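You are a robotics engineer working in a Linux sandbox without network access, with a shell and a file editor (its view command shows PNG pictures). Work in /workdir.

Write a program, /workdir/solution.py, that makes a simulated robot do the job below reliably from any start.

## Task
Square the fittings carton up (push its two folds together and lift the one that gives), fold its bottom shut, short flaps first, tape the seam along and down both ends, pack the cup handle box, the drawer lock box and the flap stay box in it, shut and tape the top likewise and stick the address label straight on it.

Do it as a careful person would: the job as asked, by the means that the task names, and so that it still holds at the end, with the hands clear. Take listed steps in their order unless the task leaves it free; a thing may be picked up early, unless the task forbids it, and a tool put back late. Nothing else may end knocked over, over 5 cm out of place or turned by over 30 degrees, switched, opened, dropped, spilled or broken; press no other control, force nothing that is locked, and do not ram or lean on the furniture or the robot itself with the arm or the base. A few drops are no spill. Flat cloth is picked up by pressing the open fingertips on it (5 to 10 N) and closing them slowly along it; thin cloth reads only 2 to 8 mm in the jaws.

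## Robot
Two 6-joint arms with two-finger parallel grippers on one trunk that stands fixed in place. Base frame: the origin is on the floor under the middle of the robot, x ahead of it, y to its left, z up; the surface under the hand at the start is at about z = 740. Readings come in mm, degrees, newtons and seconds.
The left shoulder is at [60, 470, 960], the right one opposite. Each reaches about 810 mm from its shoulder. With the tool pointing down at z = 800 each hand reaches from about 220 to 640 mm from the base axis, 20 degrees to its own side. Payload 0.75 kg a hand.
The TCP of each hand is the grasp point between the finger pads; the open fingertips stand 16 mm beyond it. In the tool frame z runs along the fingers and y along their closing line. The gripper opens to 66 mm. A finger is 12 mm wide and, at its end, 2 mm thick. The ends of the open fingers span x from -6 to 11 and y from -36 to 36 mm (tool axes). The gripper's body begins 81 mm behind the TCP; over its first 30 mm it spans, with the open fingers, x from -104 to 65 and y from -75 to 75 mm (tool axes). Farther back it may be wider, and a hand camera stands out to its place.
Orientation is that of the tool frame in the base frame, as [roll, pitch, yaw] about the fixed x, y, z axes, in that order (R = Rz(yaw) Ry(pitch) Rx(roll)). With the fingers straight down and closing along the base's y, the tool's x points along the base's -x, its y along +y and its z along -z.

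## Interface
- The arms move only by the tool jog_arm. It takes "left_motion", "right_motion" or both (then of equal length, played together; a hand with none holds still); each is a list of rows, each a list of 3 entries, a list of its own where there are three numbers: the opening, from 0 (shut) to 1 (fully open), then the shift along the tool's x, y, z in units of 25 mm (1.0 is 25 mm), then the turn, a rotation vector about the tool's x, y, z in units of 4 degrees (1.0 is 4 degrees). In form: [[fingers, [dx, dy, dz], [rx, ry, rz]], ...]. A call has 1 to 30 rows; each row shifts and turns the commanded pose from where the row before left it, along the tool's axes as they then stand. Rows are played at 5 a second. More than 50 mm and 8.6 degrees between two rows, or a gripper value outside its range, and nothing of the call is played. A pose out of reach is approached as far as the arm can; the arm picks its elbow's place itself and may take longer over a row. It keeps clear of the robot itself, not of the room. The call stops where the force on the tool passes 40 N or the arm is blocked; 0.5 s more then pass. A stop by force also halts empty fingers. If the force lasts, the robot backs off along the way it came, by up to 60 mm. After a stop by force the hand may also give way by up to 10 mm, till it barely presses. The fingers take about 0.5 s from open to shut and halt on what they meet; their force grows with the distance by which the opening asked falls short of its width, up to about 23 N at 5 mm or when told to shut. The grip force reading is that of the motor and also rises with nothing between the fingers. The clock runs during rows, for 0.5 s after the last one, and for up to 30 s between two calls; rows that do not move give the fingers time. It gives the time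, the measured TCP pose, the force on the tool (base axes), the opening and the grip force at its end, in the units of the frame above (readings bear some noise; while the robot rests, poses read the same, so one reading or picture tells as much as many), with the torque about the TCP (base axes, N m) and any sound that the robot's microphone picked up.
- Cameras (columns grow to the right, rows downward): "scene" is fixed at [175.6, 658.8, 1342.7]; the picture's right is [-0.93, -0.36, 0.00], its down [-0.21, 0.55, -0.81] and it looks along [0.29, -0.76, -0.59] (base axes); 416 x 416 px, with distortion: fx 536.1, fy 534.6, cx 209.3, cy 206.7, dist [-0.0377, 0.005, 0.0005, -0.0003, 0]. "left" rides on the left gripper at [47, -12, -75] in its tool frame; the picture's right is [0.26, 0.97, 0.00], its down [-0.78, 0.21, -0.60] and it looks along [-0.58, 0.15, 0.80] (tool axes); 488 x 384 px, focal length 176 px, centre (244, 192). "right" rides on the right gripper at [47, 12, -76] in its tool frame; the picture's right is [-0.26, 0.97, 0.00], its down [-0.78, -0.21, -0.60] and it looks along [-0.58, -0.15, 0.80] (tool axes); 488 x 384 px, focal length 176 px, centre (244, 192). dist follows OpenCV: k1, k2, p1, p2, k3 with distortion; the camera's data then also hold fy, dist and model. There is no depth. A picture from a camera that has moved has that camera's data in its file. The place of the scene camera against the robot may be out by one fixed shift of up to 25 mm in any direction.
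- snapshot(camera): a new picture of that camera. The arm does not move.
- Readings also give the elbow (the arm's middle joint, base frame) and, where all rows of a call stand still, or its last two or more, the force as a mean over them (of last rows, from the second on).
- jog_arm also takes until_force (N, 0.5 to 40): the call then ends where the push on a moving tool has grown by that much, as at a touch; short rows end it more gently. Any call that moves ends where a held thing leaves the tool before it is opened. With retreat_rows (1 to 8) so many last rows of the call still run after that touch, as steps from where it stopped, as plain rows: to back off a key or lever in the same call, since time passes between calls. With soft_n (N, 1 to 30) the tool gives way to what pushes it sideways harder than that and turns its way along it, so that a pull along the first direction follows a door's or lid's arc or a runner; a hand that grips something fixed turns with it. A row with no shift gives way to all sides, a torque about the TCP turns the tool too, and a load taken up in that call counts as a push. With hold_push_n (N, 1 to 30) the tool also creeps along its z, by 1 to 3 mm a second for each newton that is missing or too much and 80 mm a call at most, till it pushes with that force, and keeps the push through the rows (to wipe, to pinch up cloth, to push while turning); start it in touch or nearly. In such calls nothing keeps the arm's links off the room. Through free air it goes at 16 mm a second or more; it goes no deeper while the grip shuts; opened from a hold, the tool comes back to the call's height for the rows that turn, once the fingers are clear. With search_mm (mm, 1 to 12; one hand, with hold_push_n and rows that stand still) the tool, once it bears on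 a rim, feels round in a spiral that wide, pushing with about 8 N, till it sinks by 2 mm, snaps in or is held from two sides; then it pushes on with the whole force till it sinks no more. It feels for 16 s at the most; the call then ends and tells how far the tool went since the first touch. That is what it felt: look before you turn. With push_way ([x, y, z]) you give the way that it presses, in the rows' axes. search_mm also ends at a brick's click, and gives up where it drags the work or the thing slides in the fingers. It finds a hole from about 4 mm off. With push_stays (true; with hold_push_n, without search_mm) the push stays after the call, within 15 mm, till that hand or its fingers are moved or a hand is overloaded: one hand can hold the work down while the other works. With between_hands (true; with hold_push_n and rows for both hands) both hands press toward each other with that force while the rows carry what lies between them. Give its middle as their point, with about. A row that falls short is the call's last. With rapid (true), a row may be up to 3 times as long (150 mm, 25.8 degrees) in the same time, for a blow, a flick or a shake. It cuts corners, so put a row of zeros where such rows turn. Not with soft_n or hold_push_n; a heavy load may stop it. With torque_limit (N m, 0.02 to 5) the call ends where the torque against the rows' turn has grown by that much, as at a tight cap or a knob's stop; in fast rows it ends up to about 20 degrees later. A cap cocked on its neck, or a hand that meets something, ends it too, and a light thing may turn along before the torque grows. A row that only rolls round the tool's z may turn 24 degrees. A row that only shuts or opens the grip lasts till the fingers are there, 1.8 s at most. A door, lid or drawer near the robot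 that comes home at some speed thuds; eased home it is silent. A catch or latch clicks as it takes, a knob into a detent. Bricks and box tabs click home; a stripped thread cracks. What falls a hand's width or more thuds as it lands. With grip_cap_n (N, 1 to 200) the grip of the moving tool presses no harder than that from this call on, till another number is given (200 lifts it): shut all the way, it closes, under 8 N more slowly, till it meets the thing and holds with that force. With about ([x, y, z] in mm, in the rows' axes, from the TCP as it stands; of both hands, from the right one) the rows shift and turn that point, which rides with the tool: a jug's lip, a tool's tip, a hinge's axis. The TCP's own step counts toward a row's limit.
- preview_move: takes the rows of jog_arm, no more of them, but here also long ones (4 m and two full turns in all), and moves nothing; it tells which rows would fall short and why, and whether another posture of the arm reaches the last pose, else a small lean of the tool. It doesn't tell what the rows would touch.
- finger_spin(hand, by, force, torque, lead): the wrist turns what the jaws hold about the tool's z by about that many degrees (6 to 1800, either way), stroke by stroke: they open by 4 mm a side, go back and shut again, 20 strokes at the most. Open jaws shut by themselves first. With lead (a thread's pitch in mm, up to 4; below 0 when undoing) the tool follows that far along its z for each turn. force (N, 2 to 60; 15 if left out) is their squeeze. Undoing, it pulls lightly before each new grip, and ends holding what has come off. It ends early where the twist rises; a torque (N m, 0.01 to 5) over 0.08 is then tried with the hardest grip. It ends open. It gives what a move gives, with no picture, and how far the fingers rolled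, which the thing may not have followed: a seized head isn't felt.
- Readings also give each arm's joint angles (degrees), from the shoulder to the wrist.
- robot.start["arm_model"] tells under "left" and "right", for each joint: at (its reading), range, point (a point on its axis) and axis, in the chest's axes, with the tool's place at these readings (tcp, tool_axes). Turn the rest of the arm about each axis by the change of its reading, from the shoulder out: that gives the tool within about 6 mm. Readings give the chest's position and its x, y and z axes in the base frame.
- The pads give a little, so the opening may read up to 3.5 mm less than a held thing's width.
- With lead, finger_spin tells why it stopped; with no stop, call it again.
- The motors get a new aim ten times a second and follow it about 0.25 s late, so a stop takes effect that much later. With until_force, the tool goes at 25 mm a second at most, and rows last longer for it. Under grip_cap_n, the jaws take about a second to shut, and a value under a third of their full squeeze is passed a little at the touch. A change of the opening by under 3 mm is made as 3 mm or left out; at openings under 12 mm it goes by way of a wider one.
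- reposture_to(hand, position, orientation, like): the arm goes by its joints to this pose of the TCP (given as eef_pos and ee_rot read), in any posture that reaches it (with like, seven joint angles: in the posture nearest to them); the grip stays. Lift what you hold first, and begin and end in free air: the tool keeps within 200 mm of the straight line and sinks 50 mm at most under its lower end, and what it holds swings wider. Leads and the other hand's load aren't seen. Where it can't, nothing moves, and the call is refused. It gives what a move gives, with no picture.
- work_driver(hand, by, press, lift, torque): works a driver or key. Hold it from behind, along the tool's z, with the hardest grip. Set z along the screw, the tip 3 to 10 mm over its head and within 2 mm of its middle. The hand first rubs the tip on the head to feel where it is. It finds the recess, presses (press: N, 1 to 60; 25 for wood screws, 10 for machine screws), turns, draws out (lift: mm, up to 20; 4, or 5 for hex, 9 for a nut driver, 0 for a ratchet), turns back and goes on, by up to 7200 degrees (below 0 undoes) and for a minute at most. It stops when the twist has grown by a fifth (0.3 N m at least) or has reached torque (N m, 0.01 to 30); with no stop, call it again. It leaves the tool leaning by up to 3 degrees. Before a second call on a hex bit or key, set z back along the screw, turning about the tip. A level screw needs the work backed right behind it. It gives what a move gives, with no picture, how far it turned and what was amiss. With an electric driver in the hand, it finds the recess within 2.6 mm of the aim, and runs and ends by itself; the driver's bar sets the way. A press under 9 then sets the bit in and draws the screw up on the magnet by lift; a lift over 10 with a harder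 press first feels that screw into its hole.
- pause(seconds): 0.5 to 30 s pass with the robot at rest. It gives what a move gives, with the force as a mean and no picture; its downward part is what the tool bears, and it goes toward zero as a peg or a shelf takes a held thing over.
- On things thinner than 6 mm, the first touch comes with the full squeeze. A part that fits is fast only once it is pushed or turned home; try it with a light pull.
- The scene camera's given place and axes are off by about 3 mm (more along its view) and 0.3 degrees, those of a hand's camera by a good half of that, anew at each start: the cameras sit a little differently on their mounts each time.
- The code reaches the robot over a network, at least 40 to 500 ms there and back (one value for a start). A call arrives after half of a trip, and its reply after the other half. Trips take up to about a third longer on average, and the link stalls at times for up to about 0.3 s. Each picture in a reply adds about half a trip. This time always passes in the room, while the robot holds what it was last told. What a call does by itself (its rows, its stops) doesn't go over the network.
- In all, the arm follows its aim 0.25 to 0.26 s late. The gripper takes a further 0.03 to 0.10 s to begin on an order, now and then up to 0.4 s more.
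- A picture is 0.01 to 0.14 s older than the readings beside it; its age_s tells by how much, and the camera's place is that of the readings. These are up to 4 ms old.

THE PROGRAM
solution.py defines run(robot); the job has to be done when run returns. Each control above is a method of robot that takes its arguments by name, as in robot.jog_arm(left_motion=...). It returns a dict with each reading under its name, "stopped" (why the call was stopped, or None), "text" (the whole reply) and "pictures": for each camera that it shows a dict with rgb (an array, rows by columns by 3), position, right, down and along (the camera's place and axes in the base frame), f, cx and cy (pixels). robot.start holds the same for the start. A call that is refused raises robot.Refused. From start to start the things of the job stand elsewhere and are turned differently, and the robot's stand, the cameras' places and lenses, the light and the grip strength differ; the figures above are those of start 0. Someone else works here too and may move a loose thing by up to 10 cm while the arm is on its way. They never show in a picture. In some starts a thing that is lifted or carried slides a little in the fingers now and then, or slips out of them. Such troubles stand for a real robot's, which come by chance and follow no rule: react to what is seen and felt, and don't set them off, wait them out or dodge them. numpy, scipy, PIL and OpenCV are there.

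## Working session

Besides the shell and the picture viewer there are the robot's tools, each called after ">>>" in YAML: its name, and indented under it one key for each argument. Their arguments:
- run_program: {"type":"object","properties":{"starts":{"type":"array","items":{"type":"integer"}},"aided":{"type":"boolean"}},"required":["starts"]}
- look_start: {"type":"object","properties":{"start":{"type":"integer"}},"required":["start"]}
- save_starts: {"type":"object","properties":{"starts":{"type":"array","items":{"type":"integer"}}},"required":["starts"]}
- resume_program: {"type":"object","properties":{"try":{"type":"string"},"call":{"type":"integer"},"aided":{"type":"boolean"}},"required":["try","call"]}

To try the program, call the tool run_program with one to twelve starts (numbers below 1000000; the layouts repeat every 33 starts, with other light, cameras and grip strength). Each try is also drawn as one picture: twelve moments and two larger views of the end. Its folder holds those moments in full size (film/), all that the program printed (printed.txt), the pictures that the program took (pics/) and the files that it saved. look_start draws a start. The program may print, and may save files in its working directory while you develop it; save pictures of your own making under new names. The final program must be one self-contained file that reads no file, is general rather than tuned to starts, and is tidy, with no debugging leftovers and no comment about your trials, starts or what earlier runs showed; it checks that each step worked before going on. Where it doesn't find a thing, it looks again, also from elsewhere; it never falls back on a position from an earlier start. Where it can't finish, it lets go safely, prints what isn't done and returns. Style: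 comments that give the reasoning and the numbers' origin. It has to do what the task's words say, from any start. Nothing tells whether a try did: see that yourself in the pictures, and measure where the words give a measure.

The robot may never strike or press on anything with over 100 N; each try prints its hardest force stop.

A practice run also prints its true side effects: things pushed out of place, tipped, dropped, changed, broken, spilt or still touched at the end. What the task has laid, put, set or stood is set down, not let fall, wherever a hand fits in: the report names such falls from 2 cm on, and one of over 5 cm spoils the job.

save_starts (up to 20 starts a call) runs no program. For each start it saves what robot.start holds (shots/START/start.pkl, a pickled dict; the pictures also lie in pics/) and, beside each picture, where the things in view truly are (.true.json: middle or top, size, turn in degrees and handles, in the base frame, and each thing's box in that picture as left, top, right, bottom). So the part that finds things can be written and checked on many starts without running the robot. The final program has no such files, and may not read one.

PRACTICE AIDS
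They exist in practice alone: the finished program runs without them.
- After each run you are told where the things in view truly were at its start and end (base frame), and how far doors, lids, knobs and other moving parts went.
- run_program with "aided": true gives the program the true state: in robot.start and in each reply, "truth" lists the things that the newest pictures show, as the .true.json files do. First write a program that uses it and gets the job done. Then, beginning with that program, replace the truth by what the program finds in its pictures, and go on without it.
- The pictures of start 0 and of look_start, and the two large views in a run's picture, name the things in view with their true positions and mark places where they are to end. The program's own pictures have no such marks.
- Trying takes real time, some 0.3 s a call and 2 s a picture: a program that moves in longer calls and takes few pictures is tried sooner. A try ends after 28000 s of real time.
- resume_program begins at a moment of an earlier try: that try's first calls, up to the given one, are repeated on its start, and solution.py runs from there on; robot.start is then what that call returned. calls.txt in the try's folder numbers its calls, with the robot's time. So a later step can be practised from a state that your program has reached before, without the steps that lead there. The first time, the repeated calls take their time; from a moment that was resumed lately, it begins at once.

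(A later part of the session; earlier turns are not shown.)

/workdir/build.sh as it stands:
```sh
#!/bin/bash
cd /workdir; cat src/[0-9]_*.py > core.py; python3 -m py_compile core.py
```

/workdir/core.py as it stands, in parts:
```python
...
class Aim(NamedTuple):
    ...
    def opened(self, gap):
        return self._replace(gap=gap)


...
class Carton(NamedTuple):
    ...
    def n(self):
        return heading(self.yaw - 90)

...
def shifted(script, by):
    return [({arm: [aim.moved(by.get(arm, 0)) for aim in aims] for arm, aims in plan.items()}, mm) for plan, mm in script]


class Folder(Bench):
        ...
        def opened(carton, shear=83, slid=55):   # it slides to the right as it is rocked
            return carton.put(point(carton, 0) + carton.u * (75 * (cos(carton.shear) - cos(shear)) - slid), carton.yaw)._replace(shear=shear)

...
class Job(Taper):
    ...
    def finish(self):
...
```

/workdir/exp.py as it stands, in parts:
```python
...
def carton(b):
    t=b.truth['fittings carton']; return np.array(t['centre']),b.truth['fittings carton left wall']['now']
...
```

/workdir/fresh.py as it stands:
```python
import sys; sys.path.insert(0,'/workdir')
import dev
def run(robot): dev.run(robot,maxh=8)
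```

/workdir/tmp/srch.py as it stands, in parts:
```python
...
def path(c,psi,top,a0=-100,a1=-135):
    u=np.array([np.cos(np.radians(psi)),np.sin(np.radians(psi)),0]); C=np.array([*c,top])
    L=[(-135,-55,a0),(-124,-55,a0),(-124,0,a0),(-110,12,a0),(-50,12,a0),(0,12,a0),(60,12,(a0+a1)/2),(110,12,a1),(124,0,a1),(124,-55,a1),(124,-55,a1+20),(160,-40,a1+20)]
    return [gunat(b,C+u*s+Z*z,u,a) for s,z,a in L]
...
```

```bash
cd /workdir; cat > solution.py <<'E'
import sys; sys.path.insert(0,'/workdir')
import dev, core
def then(job):
    f=core.Job.offer; n=[]
    def offer(s,side):
        script=f(s,side); n.append(1)
        if len(n)==1:
            script[1:6]=core.shifted(script[1:6],{s.right:-55*s.carton.u,s.left:85*core.Z})
            script[4]=({s.left:[a.opened(0) for a in script[4][0][s.left]]},script[4][1])
            script[6:7]=[({s.right:[script[7][0][s.right][0]]},30)]
        return script
    core.Job.offer=offer; job.finish()
def run(robot): dev.run(robot,resume=('119_start208',647),maxh=1,then=then)
E
cat src/6_tape.py
```

```text
HANDLE = 24.0   # the gun's handle, between the jaws
# Where the gun is picked up. Nearer by, the leaning hand would touch the robot;
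# turned less, the wrist would have to pass through straight.
STAND = Gun(410, -650, 15)
TIPPING_PLACE = Gun(380, -570, -15)   # where the hand can lean far over to either side


class Taper(Folder):
    """The tape gun, in the right hand."""

    # Where the fingertips are on the gun, in its axes. The hand leans towards the head, so that the gun
    # can hang from it; from a grip straight across the handle it would swing down and creep out.
    usual_grasp = grasp = np.array([41.0, 0, -18]), lean(X, 45, camera_up=True)
    strips = 0        # how many have been begun on this end of the carton
    unbroken = False  # whether one of them has reached the far wall without the snap of a cut
    gun_home = None   # where it lay before it was first touched

    def see_gun(self):
        arm, gun = self.right, self.gun
        views = self.look({arm: self.vantage(arm, point(gun, TABLE) + 70 * heading(gun.yaw), gun.yaw, 0, 260)})
        try:
            self.gun = find_gun(views, self.carton, gun)
        except Hitch:
            self.gun = find_gun(self.sweep(arm), self.carton)
        self.gun_home = self.gun_home or self.gun

    def on_handle(self, gun, up=0, gap=JAWS):
        """From above; with the hand the other way round if the gun, as last seen, points back at the robot.
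        An upright hand reaches 555 from its shoulder: beyond that it leans out."""
        p, R = gun.pose()
        p = p + R[:, 0] * LIES[gun.lie][3]
        out = point(p - self.right.shoulder, 0)
        R = turn(np.cross(out, Z), np.clip((size(out) - 555) / 3.5, 0, 40)) @ lean(heading(gun.yaw), 0, abs(wrap(self.gun.yaw)) > 115)
        return Aim(point(p, max(p[2] - 21, TABLE + 8 + abs(R[2, 1]) * JAWS / 2) + up), R, gap)

    def tipping(self, gun, tipped):
        """The hand rolls it past its balance: that is at 26 degrees when it stands on edge, at 66 when it lies on its face."""
        (p, R), grip = gun.pose(), self.on_handle(gun)
        for share in np.linspace(0, 0.55 if tipped.lie in (FLAT, FACE_DOWN) else 0.88, 5)[1:]:
            q, Q = between((p, R), tipped.pose(), share)
            q[2] = TABLE + 4 - (np.concatenate(GUN + [LOOSE_END]) @ Q[2]).min()
            aim = Aim(q + Q @ R.T @ (grip.p - p), Q @ R.T @ grip.R, JAWS)
            yield aim.moved(Z * max(TABLE + 8 - hand([aim])[:, 2].min(), 0)).opened(0)

    def handle_gun(self, there, lie):
        """Draws the gun there by its handle, and tips it if it is to lie another way. The open hand
        comes upright before it rises, or its lower finger would take the handle along."""
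        arm, gun, end = self.right, self.gun, there._replace(lie=lie)
        aims = [self.on_handle(there, 1, 0), *(self.tipping(there, end) if there.lie != lie else ())]
        leaving = [self.on_handle(end, up) for up in (2, 130)]
        self.body.enter({arm: [self.on_handle(gun, 130), self.on_handle(gun), *aims, *leaving]})
        self.approach({arm: self.on_handle(gun, 55)})
        self.gun = find_gun(self.pictures(arm), self.carton, gun)
        if self.gun.lie == gun.lie and size(np.subtract(self.gun, gun)[:2]) < 30:
            self.move({arm: self.on_handle(self.gun)}, 15)
            self.grip(arm)
            self.move({arm: aims}, 12, 5, holding=HANDLE)
            self.gun = end
            self.grip(arm, JAWS)
            self.move({arm: leaving}, 25)
        self.rise(arm, 1000)

    def shift_gun(self, goal):
        """If it has fallen some other way up, it is first turned back, a quarter at a time; a raised handle is pressed down."""
        for _ in range(7):
            self.see_gun()
            gun, place = self.gun, goal if self.gun.lie == FLAT else TIPPING_PLACE
            by = wrap(place.yaw - gun.yaw)
            if gun.lie == FLAT and size(np.subtract(gun, goal)[:2]) < 15 and abs(by) < 8:
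                return
            there = Gun(*place[:2], gun.yaw + np.clip(by, -90, 90), HEAD_UP if gun.lie == HANDLE_UP else gun.lie)
            self.handle_gun(there, there.lie if abs(by) > 90 else HEAD_UP if gun.lie == FACE_DOWN else FLAT)
        raise Hitch("the tape gun won't lie where it should")

    def gun_at(self, p, R, gap=0):
        return Aim(p + R @ self.grasp[0], R @ self.grasp[1], gap)

    def roller_at(self, p, way, angle, push=np.zeros(3)):
        """The roller's middle at p, rolling along `way`; at -90 degrees the gun hangs straight down."""
        R = frame(np.cross(Z, way), way * cos(angle) + Z * sin(angle))
        aim = self.gun_at(p - R @ ROLLER, R)
        return aim._replace(push=push, at=p - aim.p)

    def raising(self, gun):
        """Up by the handle while the head stays on the table, then low over it and round towards the carton."""
        p, R = gun.pose()
        head = point(p + R[:, 0] * 248, TABLE)
        swing = [self.gun_at(head + Q @ (p - head) + Z * min(angle, 3) - R[:, 0] * max(1.5 * angle - 30, 0), Q @ R)
                 for angle in range(0, 61, 10) for Q in [turn(R[:, 1], angle)]]
        return swing, [swing[-1].moved(30 * Z - 20 * R[:, 0])] + [
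            self.roller_at(np.array([x, y, z]), heading(way), angle)
            for x, y, z, way, angle in ((480, -540, 790.0, -30, -80), (440, -480, 800.0, 30, -90), (450, -400, 800.0, 90, -90))]

    def reaching(self, gun):
        grip, way = self.gun_at(*gun.pose(), JAWS), heading(gun.yaw)
        return [Aim(grip.p + 110 * Z + 35 * way, lean(way, 20, camera_up=True), JAWS), grip.moved(35 * Z), grip]

    def take_gun(self):
        arm, home = self.right, self.gun_home or self.gun
        self.shift_gun(STAND._replace(y=min(STAND.y, home.y + 30)))   # if it lay farther out, the leaflet may stand at its head
        above, near, grip = self.reaching(self.gun)
        self.body.enter({arm: [above, near, grip, *sum(self.raising(self.gun), [])]})
        self.approach({arm: near}, mm=20)
        self.move({arm: grip}, 10, rest=2)
        self.grip(arm)
        demand(abs(self.body.gap(arm) - HANDLE + 2) < 5, "the tape gun isn't in the jaws")
        (p, R), (tips, axes) = self.gun.pose(), self.body.pose(arm)
        self.grasp = (tips - p) @ R * (1, 0, 1), R.T @ grip.R
        swing, carry = self.raising(self.gun)
        self.move({arm: swing[1:]}, 15, 4, holding=HANDLE)
        arm.load = 3.5, (np.array([120, 15, 0]) - self.grasp[0]) @ self.grasp[1]   # its weight is mostly the roll's
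        self.move({arm: carry}, 30, 6, holding=HANDLE)

    def check_grasp(self, views):
        self.grasp = find_grasp(views, *self.body.pose(self.right), self.grasp, self.carton.parts())

    def lay_gun_down(self):
        """If it has slid in the jaws it is laid so much farther out, so that the hand ends where it began. The hand
        leans no more than it did then, or its housing would meet the table: that turns the gun back in the jaws."""
        arm = self.right
        with suppress(Hitch):
            self.check_grasp(self.pictures(arm))
        x, y, _ = point(self.gun, 0) + heading(self.gun.yaw) * max(self.usual_grasp[0][0] - self.grasp[0][0], 0)
        self.gun = self.gun._replace(x=x, y=y)
        swing, carry = self.raising(self.gun)
        self.grasp = np.array([self.grasp[0][0], 0, self.usual_grasp[0][2]]), self.usual_grasp[1]
        above, near, grip = self.reaching(self.gun)
        swing = [Aim(point(aim.p, max(aim.p[2], grip.p[2])), grip.R if aim.R[2, 2] > grip.R[2, 2] else aim.R) for aim in swing]
        self.move({arm: carry[::-1]}, 30, 6, holding=HANDLE)
        arm.load = 0.0, np.zeros(3)
        self.move({arm: swing[::-1]}, 15, 4, holding=HANDLE)
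        self.grip(arm, JAWS)
        self.move({arm: [near, above]})

    def taping(self, carton):
        """The left hand holds the flaps shut, at first astride the seam and then beside it. The roller, 12 in radius,
        runs up one end wall, along the seam and down the other; the tape takes hold from about 5 N on. At the far
        wall the gun leans well ahead, so that the roller meets it and the blade stays off the tape."""
        u, n, top = carton.u, carton.n, carton.top

        def astride(up, force=0):
            return Aim(top + 80 * u + up * Z, lean(-u, 40), JAWS, -force * Z)

        def beside(up, force=0, along=20, across=52):
            return Aim(top + along * u + across * n + up * Z, lean(heading(carton.yaw + 115), 55), 0, -force * Z)

        def roll(*stations):
            return {self.right: [self.roller_at(top + along * u + up * Z, u, angle, force * (u * cos(way) + Z * sin(way)))
                                 for along, up, angle, force, way in stations]}

        return [({self.left: [astride(65)]}, 35),
                (roll((-170, -58, -90, 0, 0), (-137, -58, -90, 0, 0)), 15),
                ({self.left: [astride(40, 5), astride(20, 12), astride(10, 12)]}, 8),
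                (roll((-124, -58, -90, 0, 0), (-120, -58, -90, 8, 0)), 4),
                *((roll((-120, up, -90, 8, 0)), 8) for up in (-46, -30, -8)),
                # The push eases at the corner, or the roller would shoot over it and the blade cut.
                (roll((-122, -2, -90, 5, 0), (-124, 6, -90, 3, 0), (-123, 17, -90, 2, 0), (-113, 16, -90, 2, -45), (-100, 12, -90, 8, -90)), 4),
                (roll((-20, 12, -90, 8, -90)), 10),
                ({self.left: [astride(10), astride(60), beside(90, 0, 100, 90), beside(25)]}, 30),
                ({self.left: [beside(4, 12)]}, 8),
                (roll((50, 12, -100, 8, -90)), 14),
                (roll((106, 12, -100, 7.4, -90)), 10),   # too light to be fed in, for it may be over the edge
                # Loaded, it would spring far down the wall from this corner: so it goes round in the air.
                # Its weight and the wall's push turn it by 8 degrees in the jaws: the roller is 25 lower than told.
                (roll((108, 18, -100, 0, 0), (128, 20, -135, 0, 0), (131, 14, -149, 0, 0), (130, 0, -149, 0, 0)), 8),
                (roll((124, 0, -149, 8, 180)), 4),
                (roll((124, -15, -149, 8, 180)), 5),
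                (roll((124, -32, -149, 8, 180)), 5),
                # Tipping the gun back brings the blade onto the tape.
                (roll(*((124, -38, angle, 7, 180) for angle in (-136, -130, -124, -116))), 8),
                (roll((150, -38, -116, 0, 0), (160, 50, -100, 0, 0), (-170, 50, -90, 0, 0)), 30),
                ({self.left: [beside(4), beside(90, 0, 60, 100)]}, 30)]

    def run_tape(self, carton):
        """The roller has to keep within 15 mm of the seam, or the tape doesn't take."""
        arm, shift, views = self.right, np.zeros(3), self.pictures(self.right, self.left)
        self.check_carton(views[1:])
        self.check_grasp(views)
        script = self.taping(carton)
        demand(self.grasp[0][0] > 15 and reachable(arm, route(script, arm), 0), "the tape gun has slid too far in the jaws")
        self.approach({arm: script[1][0][arm][-1]})
        self.guesses, self.body.heard = (carton._replace(long_left=90, long_right=90), carton), ""
        self.perform(script[2:3])
        for plan, mm in script[3:7]:
            shift = self.roll_along(plan[arm], mm, shift)
        demand("rip" in self.body.heard, "the tape doesn't come off the roll")
        self.strips, self.body.heard = self.strips + 1, ""
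        for plan, mm in script[7:]:
            if arm in plan:
                shift = self.roll_along(plan[arm], mm, shift)
                self.unbroken |= arm.aim.push @ carton.u < -1 and "snap" not in self.body.heard
            else:
                self.move(plan, mm, 4)

    def roll_along(self, aims, mm, shift):
        """One stretch. The gun pries the jaws apart as it is pressed, so the roller is then fed in by as much as the
        hand has overshot. A hand that is held back at a corner takes it again, wider. Gives the shift from here on."""
        arm, n, first, last = self.right, self.carton.n, aims[0].push, aims[-1].push
        shift = n * (shift @ n) + first * (shift @ first) / max(first @ first, 1)   # a feed holds for one face only
        for _ in range(4):
            self.move({arm: [aim.moved(shift) for aim in aims]}, mm, 4, holding=HANDLE)
            if size(np.cross(first, last)) < 1 or self.body.lag(arm) @ unit(first) > -8:
                break
            shift = shift - 8 * unit(last)
        else:
            raise Hitch("the roller won't go round the corner")
        shift = shift - 0.7 * n * (self.body.lag(arm) @ n + shift @ n)   # back towards the seam
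        for _ in range(4 * (size(last) > 7.5)):
            beyond = self.body.lag(arm) @ unit(last)
            if abs(beyond) < 1.5 or beyond + shift @ unit(last) > 32:
                break
            shift = shift + beyond * unit(last)
            self.move({arm: aims[-1].moved(shift)}, 4, holding=HANDLE)
        return shift

    def back_off(self, carton):
        """After a hitch the gun goes back to where the strip begins: over the carton, if it has got that far."""
        arm = self.right
        self.rest(self.left)
        along = (arm.aim.p + arm.aim.R @ self.grasp[1].T @ (ROLLER - self.grasp[0]) - carton.middle) @ carton.u
        aims = [Aim(arm.aim.p - 25 * carton.u, arm.aim.R)]
        if along > -115:
            aims = [Aim(arm.aim.p + 60 * Z - 3 * arm.aim.push, arm.aim.R), self.roller_at(carton.top - 170 * carton.u + 40 * Z, carton.u, -90)]
        with suppress(Hitch):
            self.move({arm: aims}, 15)

    def tape(self):
        if self.in_place([self.taping], *TAPING_PLACE):
            arm, carton, self.guesses = self.right, self.carton, (self.carton,)
            self.rest(*self.arms)
            self.take_gun()
            script = self.taping(carton)
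            try:
                self.approach(script[0][0])
                self.approach(script[1][0], holding=HANDLE)
                self.run_tape(carton)
            except Hitch:
                if self.body.gap(arm) > HANDLE - 9:
                    self.back_off(carton)
                    self.lay_gun_down()
                raise
            self.lay_gun_down()

    def is_taped(self):
        """More than three strips would do no good: then it has to be enough that the flaps stay shut."""
        carton = self.carton
        if carton.long_left <= 80:
            return False
        if min(tape_seen(self.views, carton)) <= 0.8:   # an end wall may have been seen too steeply
            self.views += self.look({arm: self.vantage(arm, carton.top + 113 * arm.side * carton.u, carton.yaw + 90 + 90 * arm.side, 55, 150)
                                     for arm in self.arms})
        whole = self.unbroken and min(tape_seen(self.views, carton)) > 0.8
        if not whole and self.strips >= 3:
            print("The tape may not run in one piece along the seam and down both ends.")
        return whole or self.strips >= 3
```

>>> resume_program:
  try: "119_start208"
  call: 647
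  aided: true

```text
start 208: the program ran to its end; ended at 1314 s after 82 calls; force stops 0; side effects: none; picture: runs/123_start208/film.png
truly, at the start (base frame, mm): fittings carton middle [459.0, -52.0, 742.0], turned -78.0 degrees; cup handle box middle [440.0, 275.0, 761.0], turned -164.0 degrees; fittings carton inside top [416.0, -62.0, 818.0], turned -78.0 degrees; drawer lock box middle [477.0, 159.0, 760.0], turned 131.0 degrees; flap stay box middle [598.0, 137.0, 757.0], turned -45.0 degrees; address label middle [632.0, 284.0, 815.0], turned -55.0 degrees; fittings carton left bottom flap middle [369.0, -36.0, 748.0], turned to 0.0 degrees (shut 90.0, open 0.0); fittings carton front bottom flap middle [372.0, -71.0, 742.0], turned to 0.0 degrees (shut 90.0, open 0.0); fittings carton back bottom flap middle [403.0, -217.0, 751.0], turned to 0.0 degrees (shut 90.0, open 0.0); fittings carton left wall middle [452.0, -18.0, 748.0], turned to 2.0 degrees (shut 90.0, open 0.0); fittings carton right bottom flap middle [415.0, -251.0, 744.0], turned to -0.0 degrees (shut 90.0, open 0.0); fittings carton back wall middle [490.0, -199.0, 751.0], turned to 178.0 degrees (shut 90.0, open 0.0); fittings carton right wall middle [498.0, -233.0, 744.0], turned to 2.0 degrees (shut 90.0, open 0.0); fittings carton left top flap middle [535.0, 0.0, 748.0], turned to 0.0 degrees (shut 90.0, open 0.0); fittings carton front top flap middle [546.0, -34.0, 742.0], turned to 0.0 degrees (shut 90.0, open 0.0); label feeder middle [654.0, 299.0, 777.0], turned -55.0 degrees
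truly, at the end (base frame, mm): fittings carton middle [450.0, -66.0, 792.0], turned -39.0 degrees; address label middle [413.0, -93.0, 845.0], turned -129.0 degrees; fittings carton back top flap middle [383.0, -160.0, 843.0], turned to 89.9 degrees (shut 90.0, open 0.0); fittings carton back wall middle [360.0, -190.0, 792.0], turned to 92.6 degrees (shut 90.0, open 0.0); fittings carton right wall middle [492.0, -198.0, 792.0], turned to 87.4 degrees (shut 90.0, open 0.0); red tape gun middle [599.0, -462.0, 769.0], turned 27.0 degrees; fittings carton left top flap middle [348.0, -80.0, 839.0], turned to 89.7 degrees (shut 90.0, open 0.0); fittings carton front top flap middle [427.0, -96.0, 843.0], turned to 90.1 degrees (shut 90.0, open 0.0); label feeder middle [654.0, 299.0, 777.0], turned -55.0 degrees; fittings carton left wall middle [318.0, -58.0, 792.0], turned to 87.4 degrees (shut 90.0, open 0.0)
truly, parts that move: fittings carton left bottom flap turns from 90 (shut) to 0 (open) degrees: 0 at the start, 0 to 0 on the way, 0 at the end; fittings carton front bottom flap turns from 90 (shut) to 0 (open) degrees: 0 at the start, 0 to 0 on the way, 0 at the end; fittings carton back bottom flap turns from 90 (shut) to 0 (open) degrees: 0 at the start, 0 to 0 on the way, 0 at the end; fittings carton left wall turns from 90 (shut) to 0 (open) degrees: 2 at the start, 2 to 87.5 on the way, 87.4 at the end; fittings carton right bottom flap turns from 90 (shut) to 0 (open) degrees: -0 at the start, -0 to -0 on the way, -0 at the end; fittings carton back wall turns from 90 (shut) to 0 (open) degrees: 178 at the start, 92.5 to 178 on the way, 92.6 at the end; fittings carton right wall turns from 90 (shut) to 0 (open) degrees: 2 at the start, 2 to 87.5 on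 the way, 87.4 at the end; fittings carton left top flap turns from 90 (shut) to 0 (open) degrees: 0 at the start, 0 to 89.9 on the way, 89.7 at the end
```

```bash
cd /workdir; grep -n "label_skew\|STEP\|HITCH" runs/123_start208/log.txt | cut -c1-200; cat runs/123_start208/printed.txt; ./build.sh; cp fresh.py solution.py
```

```text
7:== STEP address
47:   label_skew FAILED the label isn't on the carton [np.float64(0.0)]
67:   label_skew -1.6 agree 0.91 true [413.0, -93.0, 845.0] -129.0 0
70:   label_skew -0.7 agree 0.95 true [413.0, -93.0, 845.0] -129.0 0
72:== STEP None
```

>>> run_program:
  starts: [236,246,241,279,269,214,215,216]
  aided: true

```text
start 236: the program ran to its end; ended at 1119 s after 540 calls; force stops 0; side effects: none; picture: runs/124_start236/film.png
truly, at the start (base frame, mm): fittings carton middle [405.0, -193.0, 742.0], turned -90.0 degrees; cup handle box middle [394.0, 197.0, 761.0], turned 21.0 degrees; fittings carton inside top [360.0, -193.0, 818.0], turned -90.0 degrees; drawer lock box middle [341.0, -8.0, 760.0], turned 105.0 degrees; flap stay box middle [228.0, 40.0, 757.0], turned -82.0 degrees; address label middle [450.0, 22.0, 815.0], turned -95.0 degrees; fittings carton back bottom flap middle [315.0, -342.0, 751.0], turned to 0.0 degrees (shut 90.0, open 0.0); fittings carton back wall middle [404.0, -343.0, 751.0], turned to 178.0 degrees (shut 90.0, open 0.0); label feeder middle [476.0, 20.0, 777.0], turned -95.0 degrees; fittings carton front bottom flap middle [316.0, -192.0, 742.0], turned to 0.0 degrees (shut 90.0, open 0.0); fittings carton back top flap middle [493.0, -343.0, 751.0], turned to 0.0 degrees (shut 90.0, open 0.0); fittings carton left bottom flap middle [320.0, -157.0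, 748.0], turned to 0.0 degrees (shut 90.0, open 0.0); fittings carton left wall middle [405.0, -158.0, 748.0], turned to 2.0 degrees (shut 90.0, open 0.0); fittings carton front top flap middle [494.0, -193.0, 742.0], turned to 0.0 degrees (shut 90.0, open 0.0); fittings carton left top flap middle [490.0, -158.0, 748.0], turned to 0.0 degrees (shut 90.0, open 0.0); red tape gun middle [407.0, -557.0, 769.0], turned 11.0 degrees
truly, at the end (base frame, mm): fittings carton middle [378.0, -18.0, 792.0], turned -89.0 degrees; cup handle box middle [262.0, 230.0, 761.0], turned 91.0 degrees; fittings carton inside top [301.0, -19.0, 748.0], turned -89.0 degrees; drawer lock box middle [439.0, 217.0, 760.0], turned 91.0 degrees; flap stay box middle [346.0, 232.0, 757.0], turned -89.0 degrees; address label middle [450.0, 22.0, 815.0], turned -95.0 degrees; fittings carton right top flap middle [303.0, -131.0, 877.0], turned to -0.0 degrees (shut 90.0, open 0.0); fittings carton back top flap middle [225.0, -20.0, 881.0], turned to 0.3 degrees (shut 90.0, open 0.0); fittings carton front top flap middle [378.0, -18.0, 881.0], turned to 0.1 degrees (shut 90.0, open 0.0); fittings carton right wall middle [303.0, -131.0, 792.0], turned to 89.8 degrees (shut 90.0, open 0.0); fittings carton left top flap middle [300.0, 93.0, 877.0], turned to 0.0 degrees (shut 90.0, open 0.0); fittings carton back wall middle [224.0, -20.0, 792.0], turned to 90.2 degrees (shut 90.0, open 0.0); fittings carton right bottom flap middle [302.0, -93.0, 746.0], turned to 91.1 degrees (shut 90.0, open 0.0); fittings carton back bottom flap middle [263.0, -20.0, 742.0], turned to 90.2 degrees (shut 90.0, open 0.0); fittings carton front bottom flap middle [340.0, -19.0, 742.0], turned to 90.4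 degrees (shut 90.0, open 0.0); fittings carton left wall middle [300.0, 93.0, 792.0], turned to 89.8 degrees (shut 90.0, open 0.0)
truly, parts that move: fittings carton back bottom flap turns from 90 (shut) to 0 (open) degrees: 0 at the start, -1.5 to 90.5 on the way, 90.2 at the end; fittings carton back wall turns from 90 (shut) to 0 (open) degrees: 178 at the start, 45 to 178 on the way, 90.2 at the end; fittings carton front bottom flap turns from 90 (shut) to 0 (open) degrees: 0 at the start, -3.2 to 90.6 on the way, 90.4 at the end; fittings carton back top flap turns from 90 (shut) to 0 (open) degrees: 0 at the start, -2.1 to 1.4 on the way, 0.3 at the end; fittings carton left bottom flap turns from 90 (shut) to 0 (open) degrees: 0 at the start, 0 to 163.6 on the way, 91.2 at the end; fittings carton left wall turns from 90 (shut) to 0 (open) degrees: 2 at the start, 2 to 135 on the way, 89.8 at the end; fittings carton front top flap turns from 90 (shut) to 0 (open) degrees: 0 at the start, -0.4 to 4 on the way, 0.1 at the end; fittings carton left top flap turns from 90 (shut) to 0 (open) degrees: 0 at the start, 0 to 0 on the way, 0 at the end
park: the cup handle box has been moved
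roll: row 1 (row 1: the arm would meet the robot's body; short by 4.0 mm and 0.0 degrees)
pack: the right hand can't work at [372. -22. 964.]
pack: the right hand can't work at [372. -22. 964.]
pack: the right hand can't work at [372. -22. 964.]
pack: the right hand can't work at [372. -22. 964.]
pack: the right hand can't work at [372. -22. 964.]
pack: the right hand can't work at [372. -22. 964.]
pack: the right hand can't work at [372. -22. 964.]

start 246: the program ran to its end; ended at 1167 s after 674 calls; force stops 0; side effects: none; picture: runs/124_start246/film.png
truly, at the start (base frame, mm): cup handle box middle [284.0, 47.0, 761.0], turned -84.0 degrees; fittings carton inside top [524.0, -294.0, 818.0], turned -86.0 degrees; drawer lock box middle [524.0, -33.0, 760.0], turned -27.0 degrees; flap stay box middle [406.0, -111.0, 757.0], turned -167.0 degrees; address label middle [447.0, 97.0, 815.0], turned -98.0 degrees; label feeder middle [473.0, 94.0, 777.0], turned -98.0 degrees; fittings carton front bottom flap middle [480.0, -296.0, 742.0], turned to 0.0 degrees (shut 90.0, open 0.0); fittings carton left bottom flap middle [481.0, -261.0, 748.0], turned to 0.0 degrees (shut 90.0, open 0.0); fittings carton back bottom flap middle [489.0, -446.0, 751.0], turned to 0.0 degrees (shut 90.0, open 0.0); fittings carton left wall middle [566.0, -256.0, 748.0], turned to 2.0 degrees (shut 90.0, open 0.0); fittings carton back wall middle [578.0, -441.0, 751.0], turned to 178.0 degrees (shut 90.0, open 0.0); fittings carton right wall middle [580.0, -476.0, 744.0], turned to 2.0 degrees (shut 90.0, open 0.0); fittings carton left top flap middle [651.0, -251.0, 748.0], turned to 0.0 degrees (shut 90.0, open 0.0); fittings carton front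 top flap middle [657.0, -285.0, 742.0], turned to 0.0 degrees (shut 90.0, open 0.0); fittings carton back top flap middle [666.0, -435.0, 751.0], turned to 0.0 degrees (shut 90.0, open 0.0); red tape gun middle [416.0, -633.0, 769.0], turned 21.0 degrees
truly, at the end (base frame, mm): fittings carton middle [420.0, -62.0, 792.0], turned -38.0 degrees; address label middle [388.0, -85.0, 845.0], turned -126.0 degrees; red tape gun middle [417.0, -630.0, 769.0], turned 21.0 degrees; fittings carton back top flap middle [352.0, -155.0, 843.0], turned to 90.0 degrees (shut 90.0, open 0.0); fittings carton back wall middle [329.0, -186.0, 792.0], turned to 91.6 degrees (shut 90.0, open 0.0); fittings carton right top flap middle [432.0, -169.0, 838.0], turned to 91.9 degrees (shut 90.0, open 0.0); fittings carton right wall middle [463.0, -192.0, 792.0], turned to 88.4 degrees (shut 90.0, open 0.0); label feeder middle [473.0, 94.0, 777.0], turned -98.0 degrees; fittings carton front top flap middle [396.0, -92.0, 843.0], turned to 90.4 degrees (shut 90.0, open 0.0); fittings carton left top flap middle [316.0, -78.0, 839.0], turned to 90.8 degrees (shut 90.0, open 0.0)
truly, parts that move: fittings carton front bottom flap turns from 90 (shut) to 0 (open) degrees: 0 at the start, -3.3 to 90.4 on the way, 90 at the end; fittings carton left bottom flap turns from 90 (shut) to 0 (open) degrees: 0 at the start, -1.1 to 160.5 on the way, 89.7 at the end; fittings carton back bottom flap turns from 90 (shut) to 0 (open) degrees: 0 at the start, 0 to 90.4 on the way, 90 at the end; fittings carton left wall turns from 90 (shut) to 0 (open) degrees: 2 at the start, 2 to 135 on the way, 88.4 at the end; fittings carton back wall turns from 90 (shut) to 0 (open) degrees: 178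 at the start, 45 to 178 on the way, 91.6 at the end; fittings carton right wall turns from 90 (shut) to 0 (open) degrees: 2 at the start, 2 to 135 on the way, 88.4 at the end; fittings carton left top flap turns from 90 (shut) to 0 (open) degrees: 0 at the start, 0 to 172 on the way, 90.8 at the end; fittings carton front top flap turns from 90 (shut) to 0 (open) degrees: 0 at the start, 0 to 90.4 on the way, 90.4 at the end

start 241: the program ran to its end; ended at 1243 s after 578 calls; force stops 0; side effects: none; picture: runs/124_start241/film.png
truly, at the start (base frame, mm): cup handle box middle [440.0, 275.0, 761.0], turned -164.0 degrees; fittings carton inside top [416.0, -62.0, 818.0], turned -78.0 degrees; drawer lock box middle [477.0, 159.0, 760.0], turned 131.0 degrees; flap stay box middle [598.0, 137.0, 757.0], turned -45.0 degrees; address label middle [632.0, 284.0, 815.0], turned -55.0 degrees; fittings carton left bottom flap middle [369.0, -36.0, 748.0], turned to 0.0 degrees (shut 90.0, open 0.0); fittings carton front bottom flap middle [372.0, -71.0, 742.0], turned to 0.0 degrees (shut 90.0, open 0.0); fittings carton left wall middle [452.0, -18.0, 748.0], turned to 2.0 degrees (shut 90.0, open 0.0); fittings carton back bottom flap middle [403.0, -217.0, 751.0], turned to 0.0 degrees (shut 90.0, open 0.0); fittings carton back wall middle [490.0, -199.0, 751.0], turned to 178.0 degrees (shut 90.0, open 0.0); fittings carton right bottom flap middle [415.0, -251.0, 744.0], turned to -0.0 degrees (shut 90.0, open 0.0); fittings carton left top flap middle [535.0, 0.0, 748.0], turned to 0.0 degrees (shut 90.0, open 0.0); fittings carton front top flap middle [546.0, -34.0, 742.0], turned to 0.0 degrees (shut 90.0, open 0.0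); fittings carton right wall middle [498.0, -233.0, 744.0], turned to 2.0 degrees (shut 90.0, open 0.0); fittings carton back top flap middle [577.0, -180.0, 751.0], turned to 0.0 degrees (shut 90.0, open 0.0)
truly, at the end (base frame, mm): fittings carton middle [446.0, -67.0, 792.0], turned -38.0 degrees; address label middle [416.0, -95.0, 845.0], turned -128.0 degrees; fittings carton back top flap middle [380.0, -162.0, 843.0], turned to 90.0 degrees (shut 90.0, open 0.0); fittings carton back wall middle [357.0, -192.0, 792.0], turned to 92.6 degrees (shut 90.0, open 0.0); fittings carton right top flap middle [459.0, -176.0, 837.0], turned to 93.7 degrees (shut 90.0, open 0.0); fittings carton right wall middle [489.0, -198.0, 792.0], turned to 87.4 degrees (shut 90.0, open 0.0); red tape gun middle [602.0, -463.0, 769.0], turned 25.0 degrees; fittings carton left top flap middle [344.0, -83.0, 838.0], turned to 92.4 degrees (shut 90.0, open 0.0); fittings carton front top flap middle [422.0, -97.0, 843.0], turned to 90.1 degrees (shut 90.0, open 0.0); label feeder middle [654.0, 299.0, 777.0], turned -55.0 degrees; fittings carton left wall middle [313.0, -60.0, 792.0], turned to 87.4 degrees (shut 90.0, open 0.0)
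truly, parts that move: fittings carton left bottom flap turns from 90 (shut) to 0 (open) degrees: 0 at the start, 0 to 162.1 on the way, 89.7 at the end; fittings carton front bottom flap turns from 90 (shut) to 0 (open) degrees: 0 at the start, -3.4 to 90.3 on the way, 90 at the end; fittings carton left wall turns from 90 (shut) to 0 (open) degrees: 2 at the start, 2 to 135 on the way, 87.4 at the end; fittings carton back bottom flap turns from 90 (shut) to 0 (open) degrees: 0 at the start, -1.5 to 90.3 on the way, 90 at the end; fittings carton back wall turns from 90 (shut) to 0 (open) degrees: 178 at the start, 45 to 178 on the way, 92.6 at the end; fittings carton right bottom flap turns from 90 (shut) to 0 (open) degrees: -0 at the start, -0 to 160.6 on the way, 89.7 at the end; fittings carton left top flap turns from 90 (shut) to 0 (open) degrees: 0 at the start, 0 to 161.3 on the way, 92.4 at the end; fittings carton front top flap turns from 90 (shut) to 0 (open) degrees: 0 at the start, -0.5 to 90.4 on the way, 90.1 at the end

start 279: the program ran to its end; ended at 1311 s after 714 calls; force stops 0; side effects: none; picture: runs/124_start279/film.png
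truly, at the start (base frame, mm): cup handle box middle [284.0, 47.0, 761.0], turned -84.0 degrees; fittings carton inside top [524.0, -294.0, 818.0], turned -86.0 degrees; drawer lock box middle [524.0, -33.0, 760.0], turned -27.0 degrees; flap stay box middle [406.0, -111.0, 757.0], turned -167.0 degrees; address label middle [447.0, 97.0, 815.0], turned -98.0 degrees; fittings carton back bottom flap middle [489.0, -446.0, 751.0], turned to 0.0 degrees (shut 90.0, open 0.0); fittings carton front bottom flap middle [480.0, -296.0, 742.0], turned to 0.0 degrees (shut 90.0, open 0.0); fittings carton left bottom flap middle [481.0, -261.0, 748.0], turned to 0.0 degrees (shut 90.0, open 0.0); fittings carton right bottom flap middle [495.0, -481.0, 744.0], turned to -0.0 degrees (shut 90.0, open 0.0); label feeder middle [473.0, 94.0, 777.0], turned -98.0 degrees; fittings carton back wall middle [578.0, -441.0, 751.0], turned to 178.0 degrees (shut 90.0, open 0.0); fittings carton left wall middle [566.0, -256.0, 748.0], turned to 2.0 degrees (shut 90.0, open 0.0); red tape gun middle [416.0, -633.0, 769.0], turned 21.0 degrees; fittings carton back top flap middle [666.0, -435.0, 751.0], turned to 0.0 degrees (shut 90.0, open 0.0); fittings carton left top flap middle [651.0, -251.0, 748.0], turned to 0.0 degrees (shut 90.0, open 0.0); fittings carton front top flap middle [657.0, -285.0, 742.0], turned to 0.0 degrees (shut 90.0, open 0.0)
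truly, at the end (base frame, mm): fittings carton middle [418.0, -65.0, 792.0], turned -39.0 degrees; address label middle [391.0, -90.0, 845.0], turned -127.0 degrees; red tape gun middle [414.0, -630.0, 769.0], turned 21.0 degrees; fittings carton back top flap middle [347.0, -156.0, 843.0], turned to 89.9 degrees (shut 90.0, open 0.0); fittings carton back wall middle [323.0, -186.0, 792.0], turned to 91.2 degrees (shut 90.0, open 0.0); fittings carton right top flap middle [427.0, -172.0, 839.0], turned to 90.0 degrees (shut 90.0, open 0.0); fittings carton right wall middle [457.0, -196.0, 792.0], turned to 88.8 degrees (shut 90.0, open 0.0); label feeder middle [473.0, 94.0, 777.0], turned -98.0 degrees; fittings carton front top flap middle [394.0, -94.0, 843.0], turned to 90.3 degrees (shut 90.0, open 0.0); fittings carton left top flap middle [314.0, -78.0, 839.0], turned to 90.0 degrees (shut 90.0, open 0.0); fittings carton left wall middle [284.0, -55.0, 792.0], turned to 88.8 degrees (shut 90.0, open 0.0)
truly, parts that move: fittings carton back bottom flap turns from 90 (shut) to 0 (open) degrees: 0 at the start, -1.5 to 90.3 on the way, 90 at the end; fittings carton front bottom flap turns from 90 (shut) to 0 (open) degrees: 0 at the start, -3.7 to 90.3 on the way, 90 at the end; fittings carton left bottom flap turns from 90 (shut) to 0 (open) degrees: 0 at the start, 0 to 162.2 on the way, 89.7 at the end; fittings carton right bottom flap turns from 90 (shut) to 0 (open) degrees: -0 at the start, -1.6 to 163.1 on the way, 89.7 at the end; fittings carton back wall turns from 90 (shut) to 0 (open) degrees: 178 at the start, 45 to 178 on the way, 91.2 at the end; fittings carton left wall turns from 90 (shut) to 0 (open) degrees: 2 at the start, 2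 to 135 on the way, 88.8 at the end; fittings carton back top flap turns from 90 (shut) to 0 (open) degrees: 0 at the start, -0.6 to 90.3 on the way, 89.9 at the end; fittings carton left top flap turns from 90 (shut) to 0 (open) degrees: 0 at the start, 0 to 161.2 on the way, 90 at the end
fold long flaps: the carton has been moved
tape: the tape gun isn't to be seen in the jaws

start 269: the program ran to its end; ended at 2029 s after 999 calls; force stops 0; side effects: none; picture: runs/124_start269/film.png
truly, at the start (base frame, mm): fittings carton middle [405.0, -193.0, 742.0], turned -90.0 degrees; cup handle box middle [393.0, 197.0, 761.0], turned 21.0 degrees; fittings carton inside top [360.0, -193.0, 818.0], turned -90.0 degrees; drawer lock box middle [341.0, -8.0, 760.0], turned 105.0 degrees; flap stay box middle [228.0, 40.0, 757.0], turned -82.0 degrees; address label middle [450.0, 22.0, 815.0], turned -95.0 degrees; fittings carton left wall middle [405.0, -158.0, 748.0], turned to 2.0 degrees (shut 90.0, open 0.0); fittings carton back wall middle [404.0, -343.0, 751.0], turned to 178.0 degrees (shut 90.0, open 0.0); fittings carton front bottom flap middle [316.0, -192.0, 742.0], turned to 0.0 degrees (shut 90.0, open 0.0); fittings carton left bottom flap middle [320.0, -157.0, 748.0], turned to 0.0 degrees (shut 90.0, open 0.0); label feeder middle [476.0, 20.0, 777.0], turned -95.0 degrees; fittings carton back bottom flap middle [315.0, -342.0, 751.0], turned to 0.0 degrees (shut 90.0, open 0.0); fittings carton front top flap middle [494.0, -193.0, 742.0], turned to 0.0 degrees (shut 90.0, open 0.0); fittings carton right wall middle [404.0, -378.0, 744.0], turned to 2.0 degrees (shut 90.0, open 0.0); fittings carton left top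 flap middle [490.0, -158.0, 748.0], turned to 0.0 degrees (shut 90.0, open 0.0); fittings carton back top flap middle [493.0, -343.0, 751.0], turned to 0.0 degrees (shut 90.0, open 0.0)
truly, at the end (base frame, mm): fittings carton middle [423.0, -290.0, 792.0], turned -90.0 degrees; cup handle box middle [398.0, 280.0, 761.0], turned 23.0 degrees; drawer lock box middle [297.0, 216.0, 760.0], turned 97.0 degrees; flap stay box middle [228.0, 40.0, 757.0], turned -82.0 degrees; address label middle [450.0, 22.0, 815.0], turned -95.0 degrees; fittings carton left top flap middle [346.0, -180.0, 877.0], turned to 0.0 degrees (shut 90.0, open 0.0); fittings carton right top flap middle [346.0, -403.0, 877.0], turned to 0.0 degrees (shut 90.0, open 0.0); fittings carton back top flap middle [270.0, -292.0, 881.0], turned to 0.5 degrees (shut 90.0, open 0.0); fittings carton front top flap middle [423.0, -290.0, 881.0], turned to 0.6 degrees (shut 90.0, open 0.0); fittings carton left wall middle [346.0, -180.0, 792.0], turned to 89.2 degrees (shut 90.0, open 0.0); fittings carton right wall middle [346.0, -403.0, 792.0], turned to 89.2 degrees (shut 90.0, open 0.0); fittings carton left bottom flap middle [346.0, -218.0, 746.0], turned to 89.9 degrees (shut 90.0, open 0.0); fittings carton back wall middle [269.0, -292.0, 792.0], turned to 90.8 degrees (shut 90.0, open 0.0); fittings carton right bottom flap middle [346.0, -365.0, 746.0], turned to 89.9 degrees (shut 90.0, open 0.0); label feeder middle [476.0, 20.0, 777.0], turned -95.0 degrees; fittings carton front bottom flap middle [385.0, -290.0, 742.0], turned to 90.2 degrees (shut 90.0, open 0.0)
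truly, parts that move: fittings carton left wall turns from 90 (shut) to 0 (open) degrees: 2 at the start, 2 to 135 on the way, 89.2 at the end; fittings carton back wall turns from 90 (shut) to 0 (open) degrees: 178 at the start, 45 to 178 on the way, 90.8 at the end; fittings carton front bottom flap turns from 90 (shut) to 0 (open) degrees: 0 at the start, -3.2 to 90.4 on the way, 90.2 at the end; fittings carton left bottom flap turns from 90 (shut) to 0 (open) degrees: 0 at the start, -0.4 to 158.4 on the way, 89.9 at the end; fittings carton back bottom flap turns from 90 (shut) to 0 (open) degrees: 0 at the start, -1.5 to 90.4 on the way, 90.1 at the end; fittings carton front top flap turns from 90 (shut) to 0 (open) degrees: 0 at the start, 0 to 2.8 on the way, 0.6 at the end; fittings carton right wall turns from 90 (shut) to 0 (open) degrees: 2 at the start, 2 to 135 on the way, 89.2 at the end; fittings carton left top flap turns from 90 (shut) to 0 (open) degrees: 0 at the start, 0 to 0 on the way, 0 at the end
park: the cup handle box isn't in the jaws
park: the flap stay box is still in the way
park: the flap stay box is still in the way
park: the flap stay box is still in the way
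park: the flap stay box is still in the way
pack: there is no room to work on the carton
pack: there is no room to work on the carton
pack: there is no room to work on the carton
pack: there is no room to work on the carton

start 214: the program ran to its end; ended at 1182 s after 615 calls; force stops 1, the hardest at 40 N; side effects: none; picture: runs/124_start214/film.png
truly, at the start (base frame, mm): fittings carton middle [338.0, -170.0, 742.0], turned -72.0 degrees; cup handle box middle [438.0, 147.0, 761.0], turned 25.0 degrees; fittings carton inside top [295.0, -184.0, 818.0], turned -72.0 degrees; drawer lock box middle [401.0, 29.0, 760.0], turned -88.0 degrees; flap stay box middle [557.0, -61.0, 757.0], turned -155.0 degrees; address label middle [599.0, 84.0, 815.0], turned -76.0 degrees; fittings carton back wall middle [385.0, -312.0, 751.0], turned to 178.0 degrees (shut 90.0, open 0.0); fittings carton left wall middle [327.0, -136.0, 748.0], turned to 2.0 degrees (shut 90.0, open 0.0); fittings carton back bottom flap middle [301.0, -340.0, 751.0], turned to 0.0 degrees (shut 90.0, open 0.0); fittings carton front bottom flap middle [253.0, -198.0, 742.0], turned to 0.0 degrees (shut 90.0, open 0.0); fittings carton back top flap middle [469.0, -284.0, 751.0], turned to 0.0 degrees (shut 90.0, open 0.0); fittings carton left bottom flap middle [246.0, -163.0, 748.0], turned to 0.0 degrees (shut 90.0, open 0.0); fittings carton right wall middle [396.0, -346.0, 744.0], turned to 2.0 degrees (shut 90.0, open 0.0); fittings carton front top flap middle [422.0, -142.0, 742.0], turned to 0.0 degrees (shut 90.0, open 0.0); fittings carton left top flap middle [407.0, -110.0, 748.0], turned to 0.0 degrees (shut 90.0, open 0.0); fittings carton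 right bottom flap middle [315.0, -372.0, 744.0], turned to -0.0 degrees (shut 90.0, open 0.0)
truly, at the end (base frame, mm): fittings carton middle [438.0, -65.0, 792.0], turned -43.0 degrees; address label middle [404.0, -91.0, 845.0], turned -133.0 degrees; red tape gun middle [428.0, -587.0, 769.0], turned 15.0 degrees; fittings carton back top flap middle [361.0, -151.0, 843.0], turned to 90.0 degrees (shut 90.0, open 0.0); fittings carton back wall middle [335.0, -179.0, 792.0], turned to 91.3 degrees (shut 90.0, open 0.0); fittings carton right wall middle [468.0, -199.0, 792.0], turned to 88.7 degrees (shut 90.0, open 0.0); fittings carton front top flap middle [412.0, -93.0, 843.0], turned to 90.2 degrees (shut 90.0, open 0.0); fittings carton left top flap middle [333.0, -71.0, 838.0], turned to 91.5 degrees (shut 90.0, open 0.0); fittings carton left wall middle [305.0, -45.0, 792.0], turned to 88.7 degrees (shut 90.0, open 0.0)
truly, parts that move: fittings carton back wall turns from 90 (shut) to 0 (open) degrees: 178 at the start, 45 to 178 on the way, 91.3 at the end; fittings carton left wall turns from 90 (shut) to 0 (open) degrees: 2 at the start, 2 to 135 on the way, 88.7 at the end; fittings carton back bottom flap turns from 90 (shut) to 0 (open) degrees: 0 at the start, -1.5 to 90.5 on the way, 90 at the end; fittings carton front bottom flap turns from 90 (shut) to 0 (open) degrees: 0 at the start, -3.8 to 90.5 on the way, 90 at the end; fittings carton back top flap turns from 90 (shut) to 0 (open) degrees: 0 at the start, -1 to 90.4 on the way, 90 at the end; fittings carton left bottom flap turns from 90 (shut) to 0 (open) degrees: 0 at the start, 0 to 161.1 on the way, 89.7 at the end; fittings carton right wall turns from 90 (shut) to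 0 (open) degrees: 2 at the start, 2 to 135 on the way, 88.7 at the end; fittings carton front top flap turns from 90 (shut) to 0 (open) degrees: 0 at the start, 0 to 90.4 on the way, 90.2 at the end
square: stopped in row 20 (right hand): the force on the tool passed its limit at 40 N (the readings are from after the stop); the commanded pose is now the measured one

start 215: the program ran to its end; ended at 973 s after 572 calls; force stops 0; side effects: none; picture: runs/124_start215/film.png
truly, at the start (base frame, mm): fittings carton middle [469.0, -212.0, 742.0], turned -84.0 degrees; cup handle box middle [355.0, 75.0, 761.0], turned -61.0 degrees; fittings carton inside top [424.0, -217.0, 818.0], turned -84.0 degrees; drawer lock box middle [402.0, 218.0, 760.0], turned 18.0 degrees; flap stay box middle [406.0, -50.0, 757.0], turned -16.0 degrees; address label middle [465.0, 73.0, 815.0], turned -77.0 degrees; label feeder middle [490.0, 79.0, 777.0], turned -77.0 degrees; fittings carton back bottom flap middle [397.0, -371.0, 751.0], turned to 0.0 degrees (shut 90.0, open 0.0); fittings carton back wall middle [485.0, -361.0, 751.0], turned to 178.0 degrees (shut 90.0, open 0.0); fittings carton right bottom flap middle [404.0, -405.0, 744.0], turned to -0.0 degrees (shut 90.0, open 0.0); fittings carton right wall middle [489.0, -396.0, 744.0], turned to 2.0 degrees (shut 90.0, open 0.0); fittings carton front bottom flap middle [380.0, -222.0, 742.0], turned to 0.0 degrees (shut 90.0, open 0.0); fittings carton left bottom flap middle [381.0, -187.0, 748.0], turned to 0.0 degrees (shut 90.0, open 0.0); fittings carton back top flap middle [573.0, -352.0, 751.0], turned to 0.0 degrees (shut 90.0, open 0.0); fittings carton left wall middle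 [465.0, -177.0, 748.0], turned to 2.0 degrees (shut 90.0, open 0.0); fittings carton right top flap middle [573.0, -387.0, 744.0], turned to -0.0 degrees (shut 90.0, open 0.0)
truly, at the end (base frame, mm): fittings carton middle [436.0, -73.0, 792.0], turned -43.0 degrees; address label middle [402.0, -98.0, 845.0], turned -133.0 degrees; red tape gun middle [472.0, -572.0, 769.0], turned 2.0 degrees; fittings carton back top flap middle [359.0, -159.0, 843.0], turned to 90.1 degrees (shut 90.0, open 0.0); fittings carton back wall middle [333.0, -187.0, 792.0], turned to 91.3 degrees (shut 90.0, open 0.0); fittings carton right top flap middle [438.0, -181.0, 837.0], turned to 92.6 degrees (shut 90.0, open 0.0); fittings carton right wall middle [466.0, -207.0, 792.0], turned to 88.7 degrees (shut 90.0, open 0.0); label feeder middle [490.0, 79.0, 777.0], turned -77.0 degrees; fittings carton front top flap middle [410.0, -101.0, 843.0], turned to 90.3 degrees (shut 90.0, open 0.0); fittings carton left top flap middle [331.0, -79.0, 838.0], turned to 92.0 degrees (shut 90.0, open 0.0); fittings carton left wall middle [303.0, -54.0, 792.0], turned to 88.7 degrees (shut 90.0, open 0.0)
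truly, parts that move: fittings carton back bottom flap turns from 90 (shut) to 0 (open) degrees: 0 at the start, 0 to 90.4 on the way, 90 at the end; fittings carton back wall turns from 90 (shut) to 0 (open) degrees: 178 at the start, 45 to 178 on the way, 91.3 at the end; fittings carton right bottom flap turns from 90 (shut) to 0 (open) degrees: -0 at the start, -0 to 165.7 on the way, 89.7 at the end; fittings carton right wall turns from 90 (shut) to 0 (open) degrees: 2 at the start, 2 to 135 on the way, 88.7 at the end; fittings carton front bottom flap turns from 90 (shut) to 0 (open) degrees: 0 at the start, -6.3 to 90.5 on the way, 90 at the end; fittings carton left bottom flap turns from 90 (shut) to 0 (open) degrees: 0 at the start, 0 to 164.3 on the way, 89.7 at the end; fittings carton back top flap turns from 90 (shut) to 0 (open) degrees: 0 at the start, -0.8 to 90.5 on the way, 90.1 at the end; fittings carton left wall turns from 90 (shut) to 0 (open) degrees: 2 at the start, 2 to 135 on the way, 88.7 at the end

start 216: the program ran to its end; ended at 1047 s after 602 calls; force stops 0; side effects: none; picture: runs/124_start216/film.png
truly, at the start (base frame, mm): fittings carton middle [387.0, -243.0, 742.0], turned -75.0 degrees; cup handle box middle [370.0, 116.0, 761.0], turned -81.0 degrees; fittings carton inside top [344.0, -254.0, 818.0], turned -75.0 degrees; drawer lock box middle [334.0, -8.0, 760.0], turned 155.0 degrees; flap stay box middle [490.0, -24.0, 757.0], turned -139.0 degrees; address label middle [538.0, 107.0, 815.0], turned -87.0 degrees; fittings carton back wall middle [425.0, -388.0, 751.0], turned to 178.0 degrees (shut 90.0, open 0.0); fittings carton back top flap middle [511.0, -365.0, 751.0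], turned to 0.0 degrees (shut 90.0, open 0.0); fittings carton back bottom flap middle [339.0, -410.0, 751.0], turned to 0.0 degrees (shut 90.0, open 0.0); red tape gun middle [458.0, -572.0, 769.0], turned -2.0 degrees; fittings carton front top flap middle [473.0, -220.0, 742.0], turned to 0.0 degrees (shut 90.0, open 0.0); fittings carton left wall middle [378.0, -209.0, 748.0], turned to 2.0 degrees (shut 90.0, open 0.0); fittings carton front bottom flap middle [301.0, -265.0, 742.0], turned to 0.0 degrees (shut 90.0, open 0.0); fittings carton left top flap middle [461.0, -187.0, 748.0], turned to 0.0 degrees (shut 90.0, open 0.0); fittings carton left bottom flap middle [296.0, -230.0, 748.0], turned to 0.0 degrees (shut 90.0, open 0.0); leaflet middle [735.0, -242.0, 873.0], turned -94.0 degrees
truly, at the end (base frame, mm): fittings carton middle [427.0, -67.0, 792.0], turned -41.0 degrees; address label middle [393.0, -93.0, 845.0], turned -130.0 degrees; red tape gun middle [454.0, -572.0, 769.0], turned -1.0 degrees; fittings carton back top flap middle [352.0, -156.0, 843.0], turned to 90.2 degrees (shut 90.0, open 0.0); fittings carton back wall middle [328.0, -185.0, 792.0], turned to 90.6 degrees (shut 90.0, open 0.0); fittings carton right wall middle [462.0, -199.0, 792.0], turned to 89.4 degrees (shut 90.0, open 0.0); fittings carton front top flap middle [402.0, -96.0, 843.0], turned to 90.5 degrees (shut 90.0, open 0.0); fittings carton left top flap middle [321.0, -78.0, 837.0], turned to 92.8 degrees (shut 90.0, open 0.0); label feeder middle [564.0, 108.0, 777.0], turned -87.0 degrees; fittings carton left wall middle [292.0, -53.0, 792.0], turned to 89.4 degrees (shut 90.0, open 0.0)
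truly, parts that move: fittings carton back wall turns from 90 (shut) to 0 (open) degrees: 178 at the start, 45 to 178 on the way, 90.6 at the end; fittings carton back top flap turns from 90 (shut) to 0 (open) degrees: 0 at the start, -1.9 to 90.5 on the way, 90.2 at the end; fittings carton back bottom flap turns from 90 (shut) to 0 (open) degrees: 0 at the start, -1.5 to 90.5 on the way, 90 at the end; fittings carton front top flap turns from 90 (shut) to 0 (open) degrees: 0 at the start, -1.1 to 90.5 on the way, 90.5 at the end; fittings carton left wall turns from 90 (shut) to 0 (open) degrees: 2 at the start, 2 to 135 on the way, 89.4 at the end; fittings carton front bottom flap turns from 90 (shut) to 0 (open) degrees: 0 at the start, -2.9 to 90.5 on the way, 90 at the end; fittings carton left top flap turns from 90 (shut) to 0 (open) degrees: 0 at the start, 0 to 164.4 on the way, 92.8 at the end; fittings carton left bottom flap turns from 90 (shut) to 0 (open) degrees: 0 at the start, 0 to 163.9 on the way, 89.7 at the end
```

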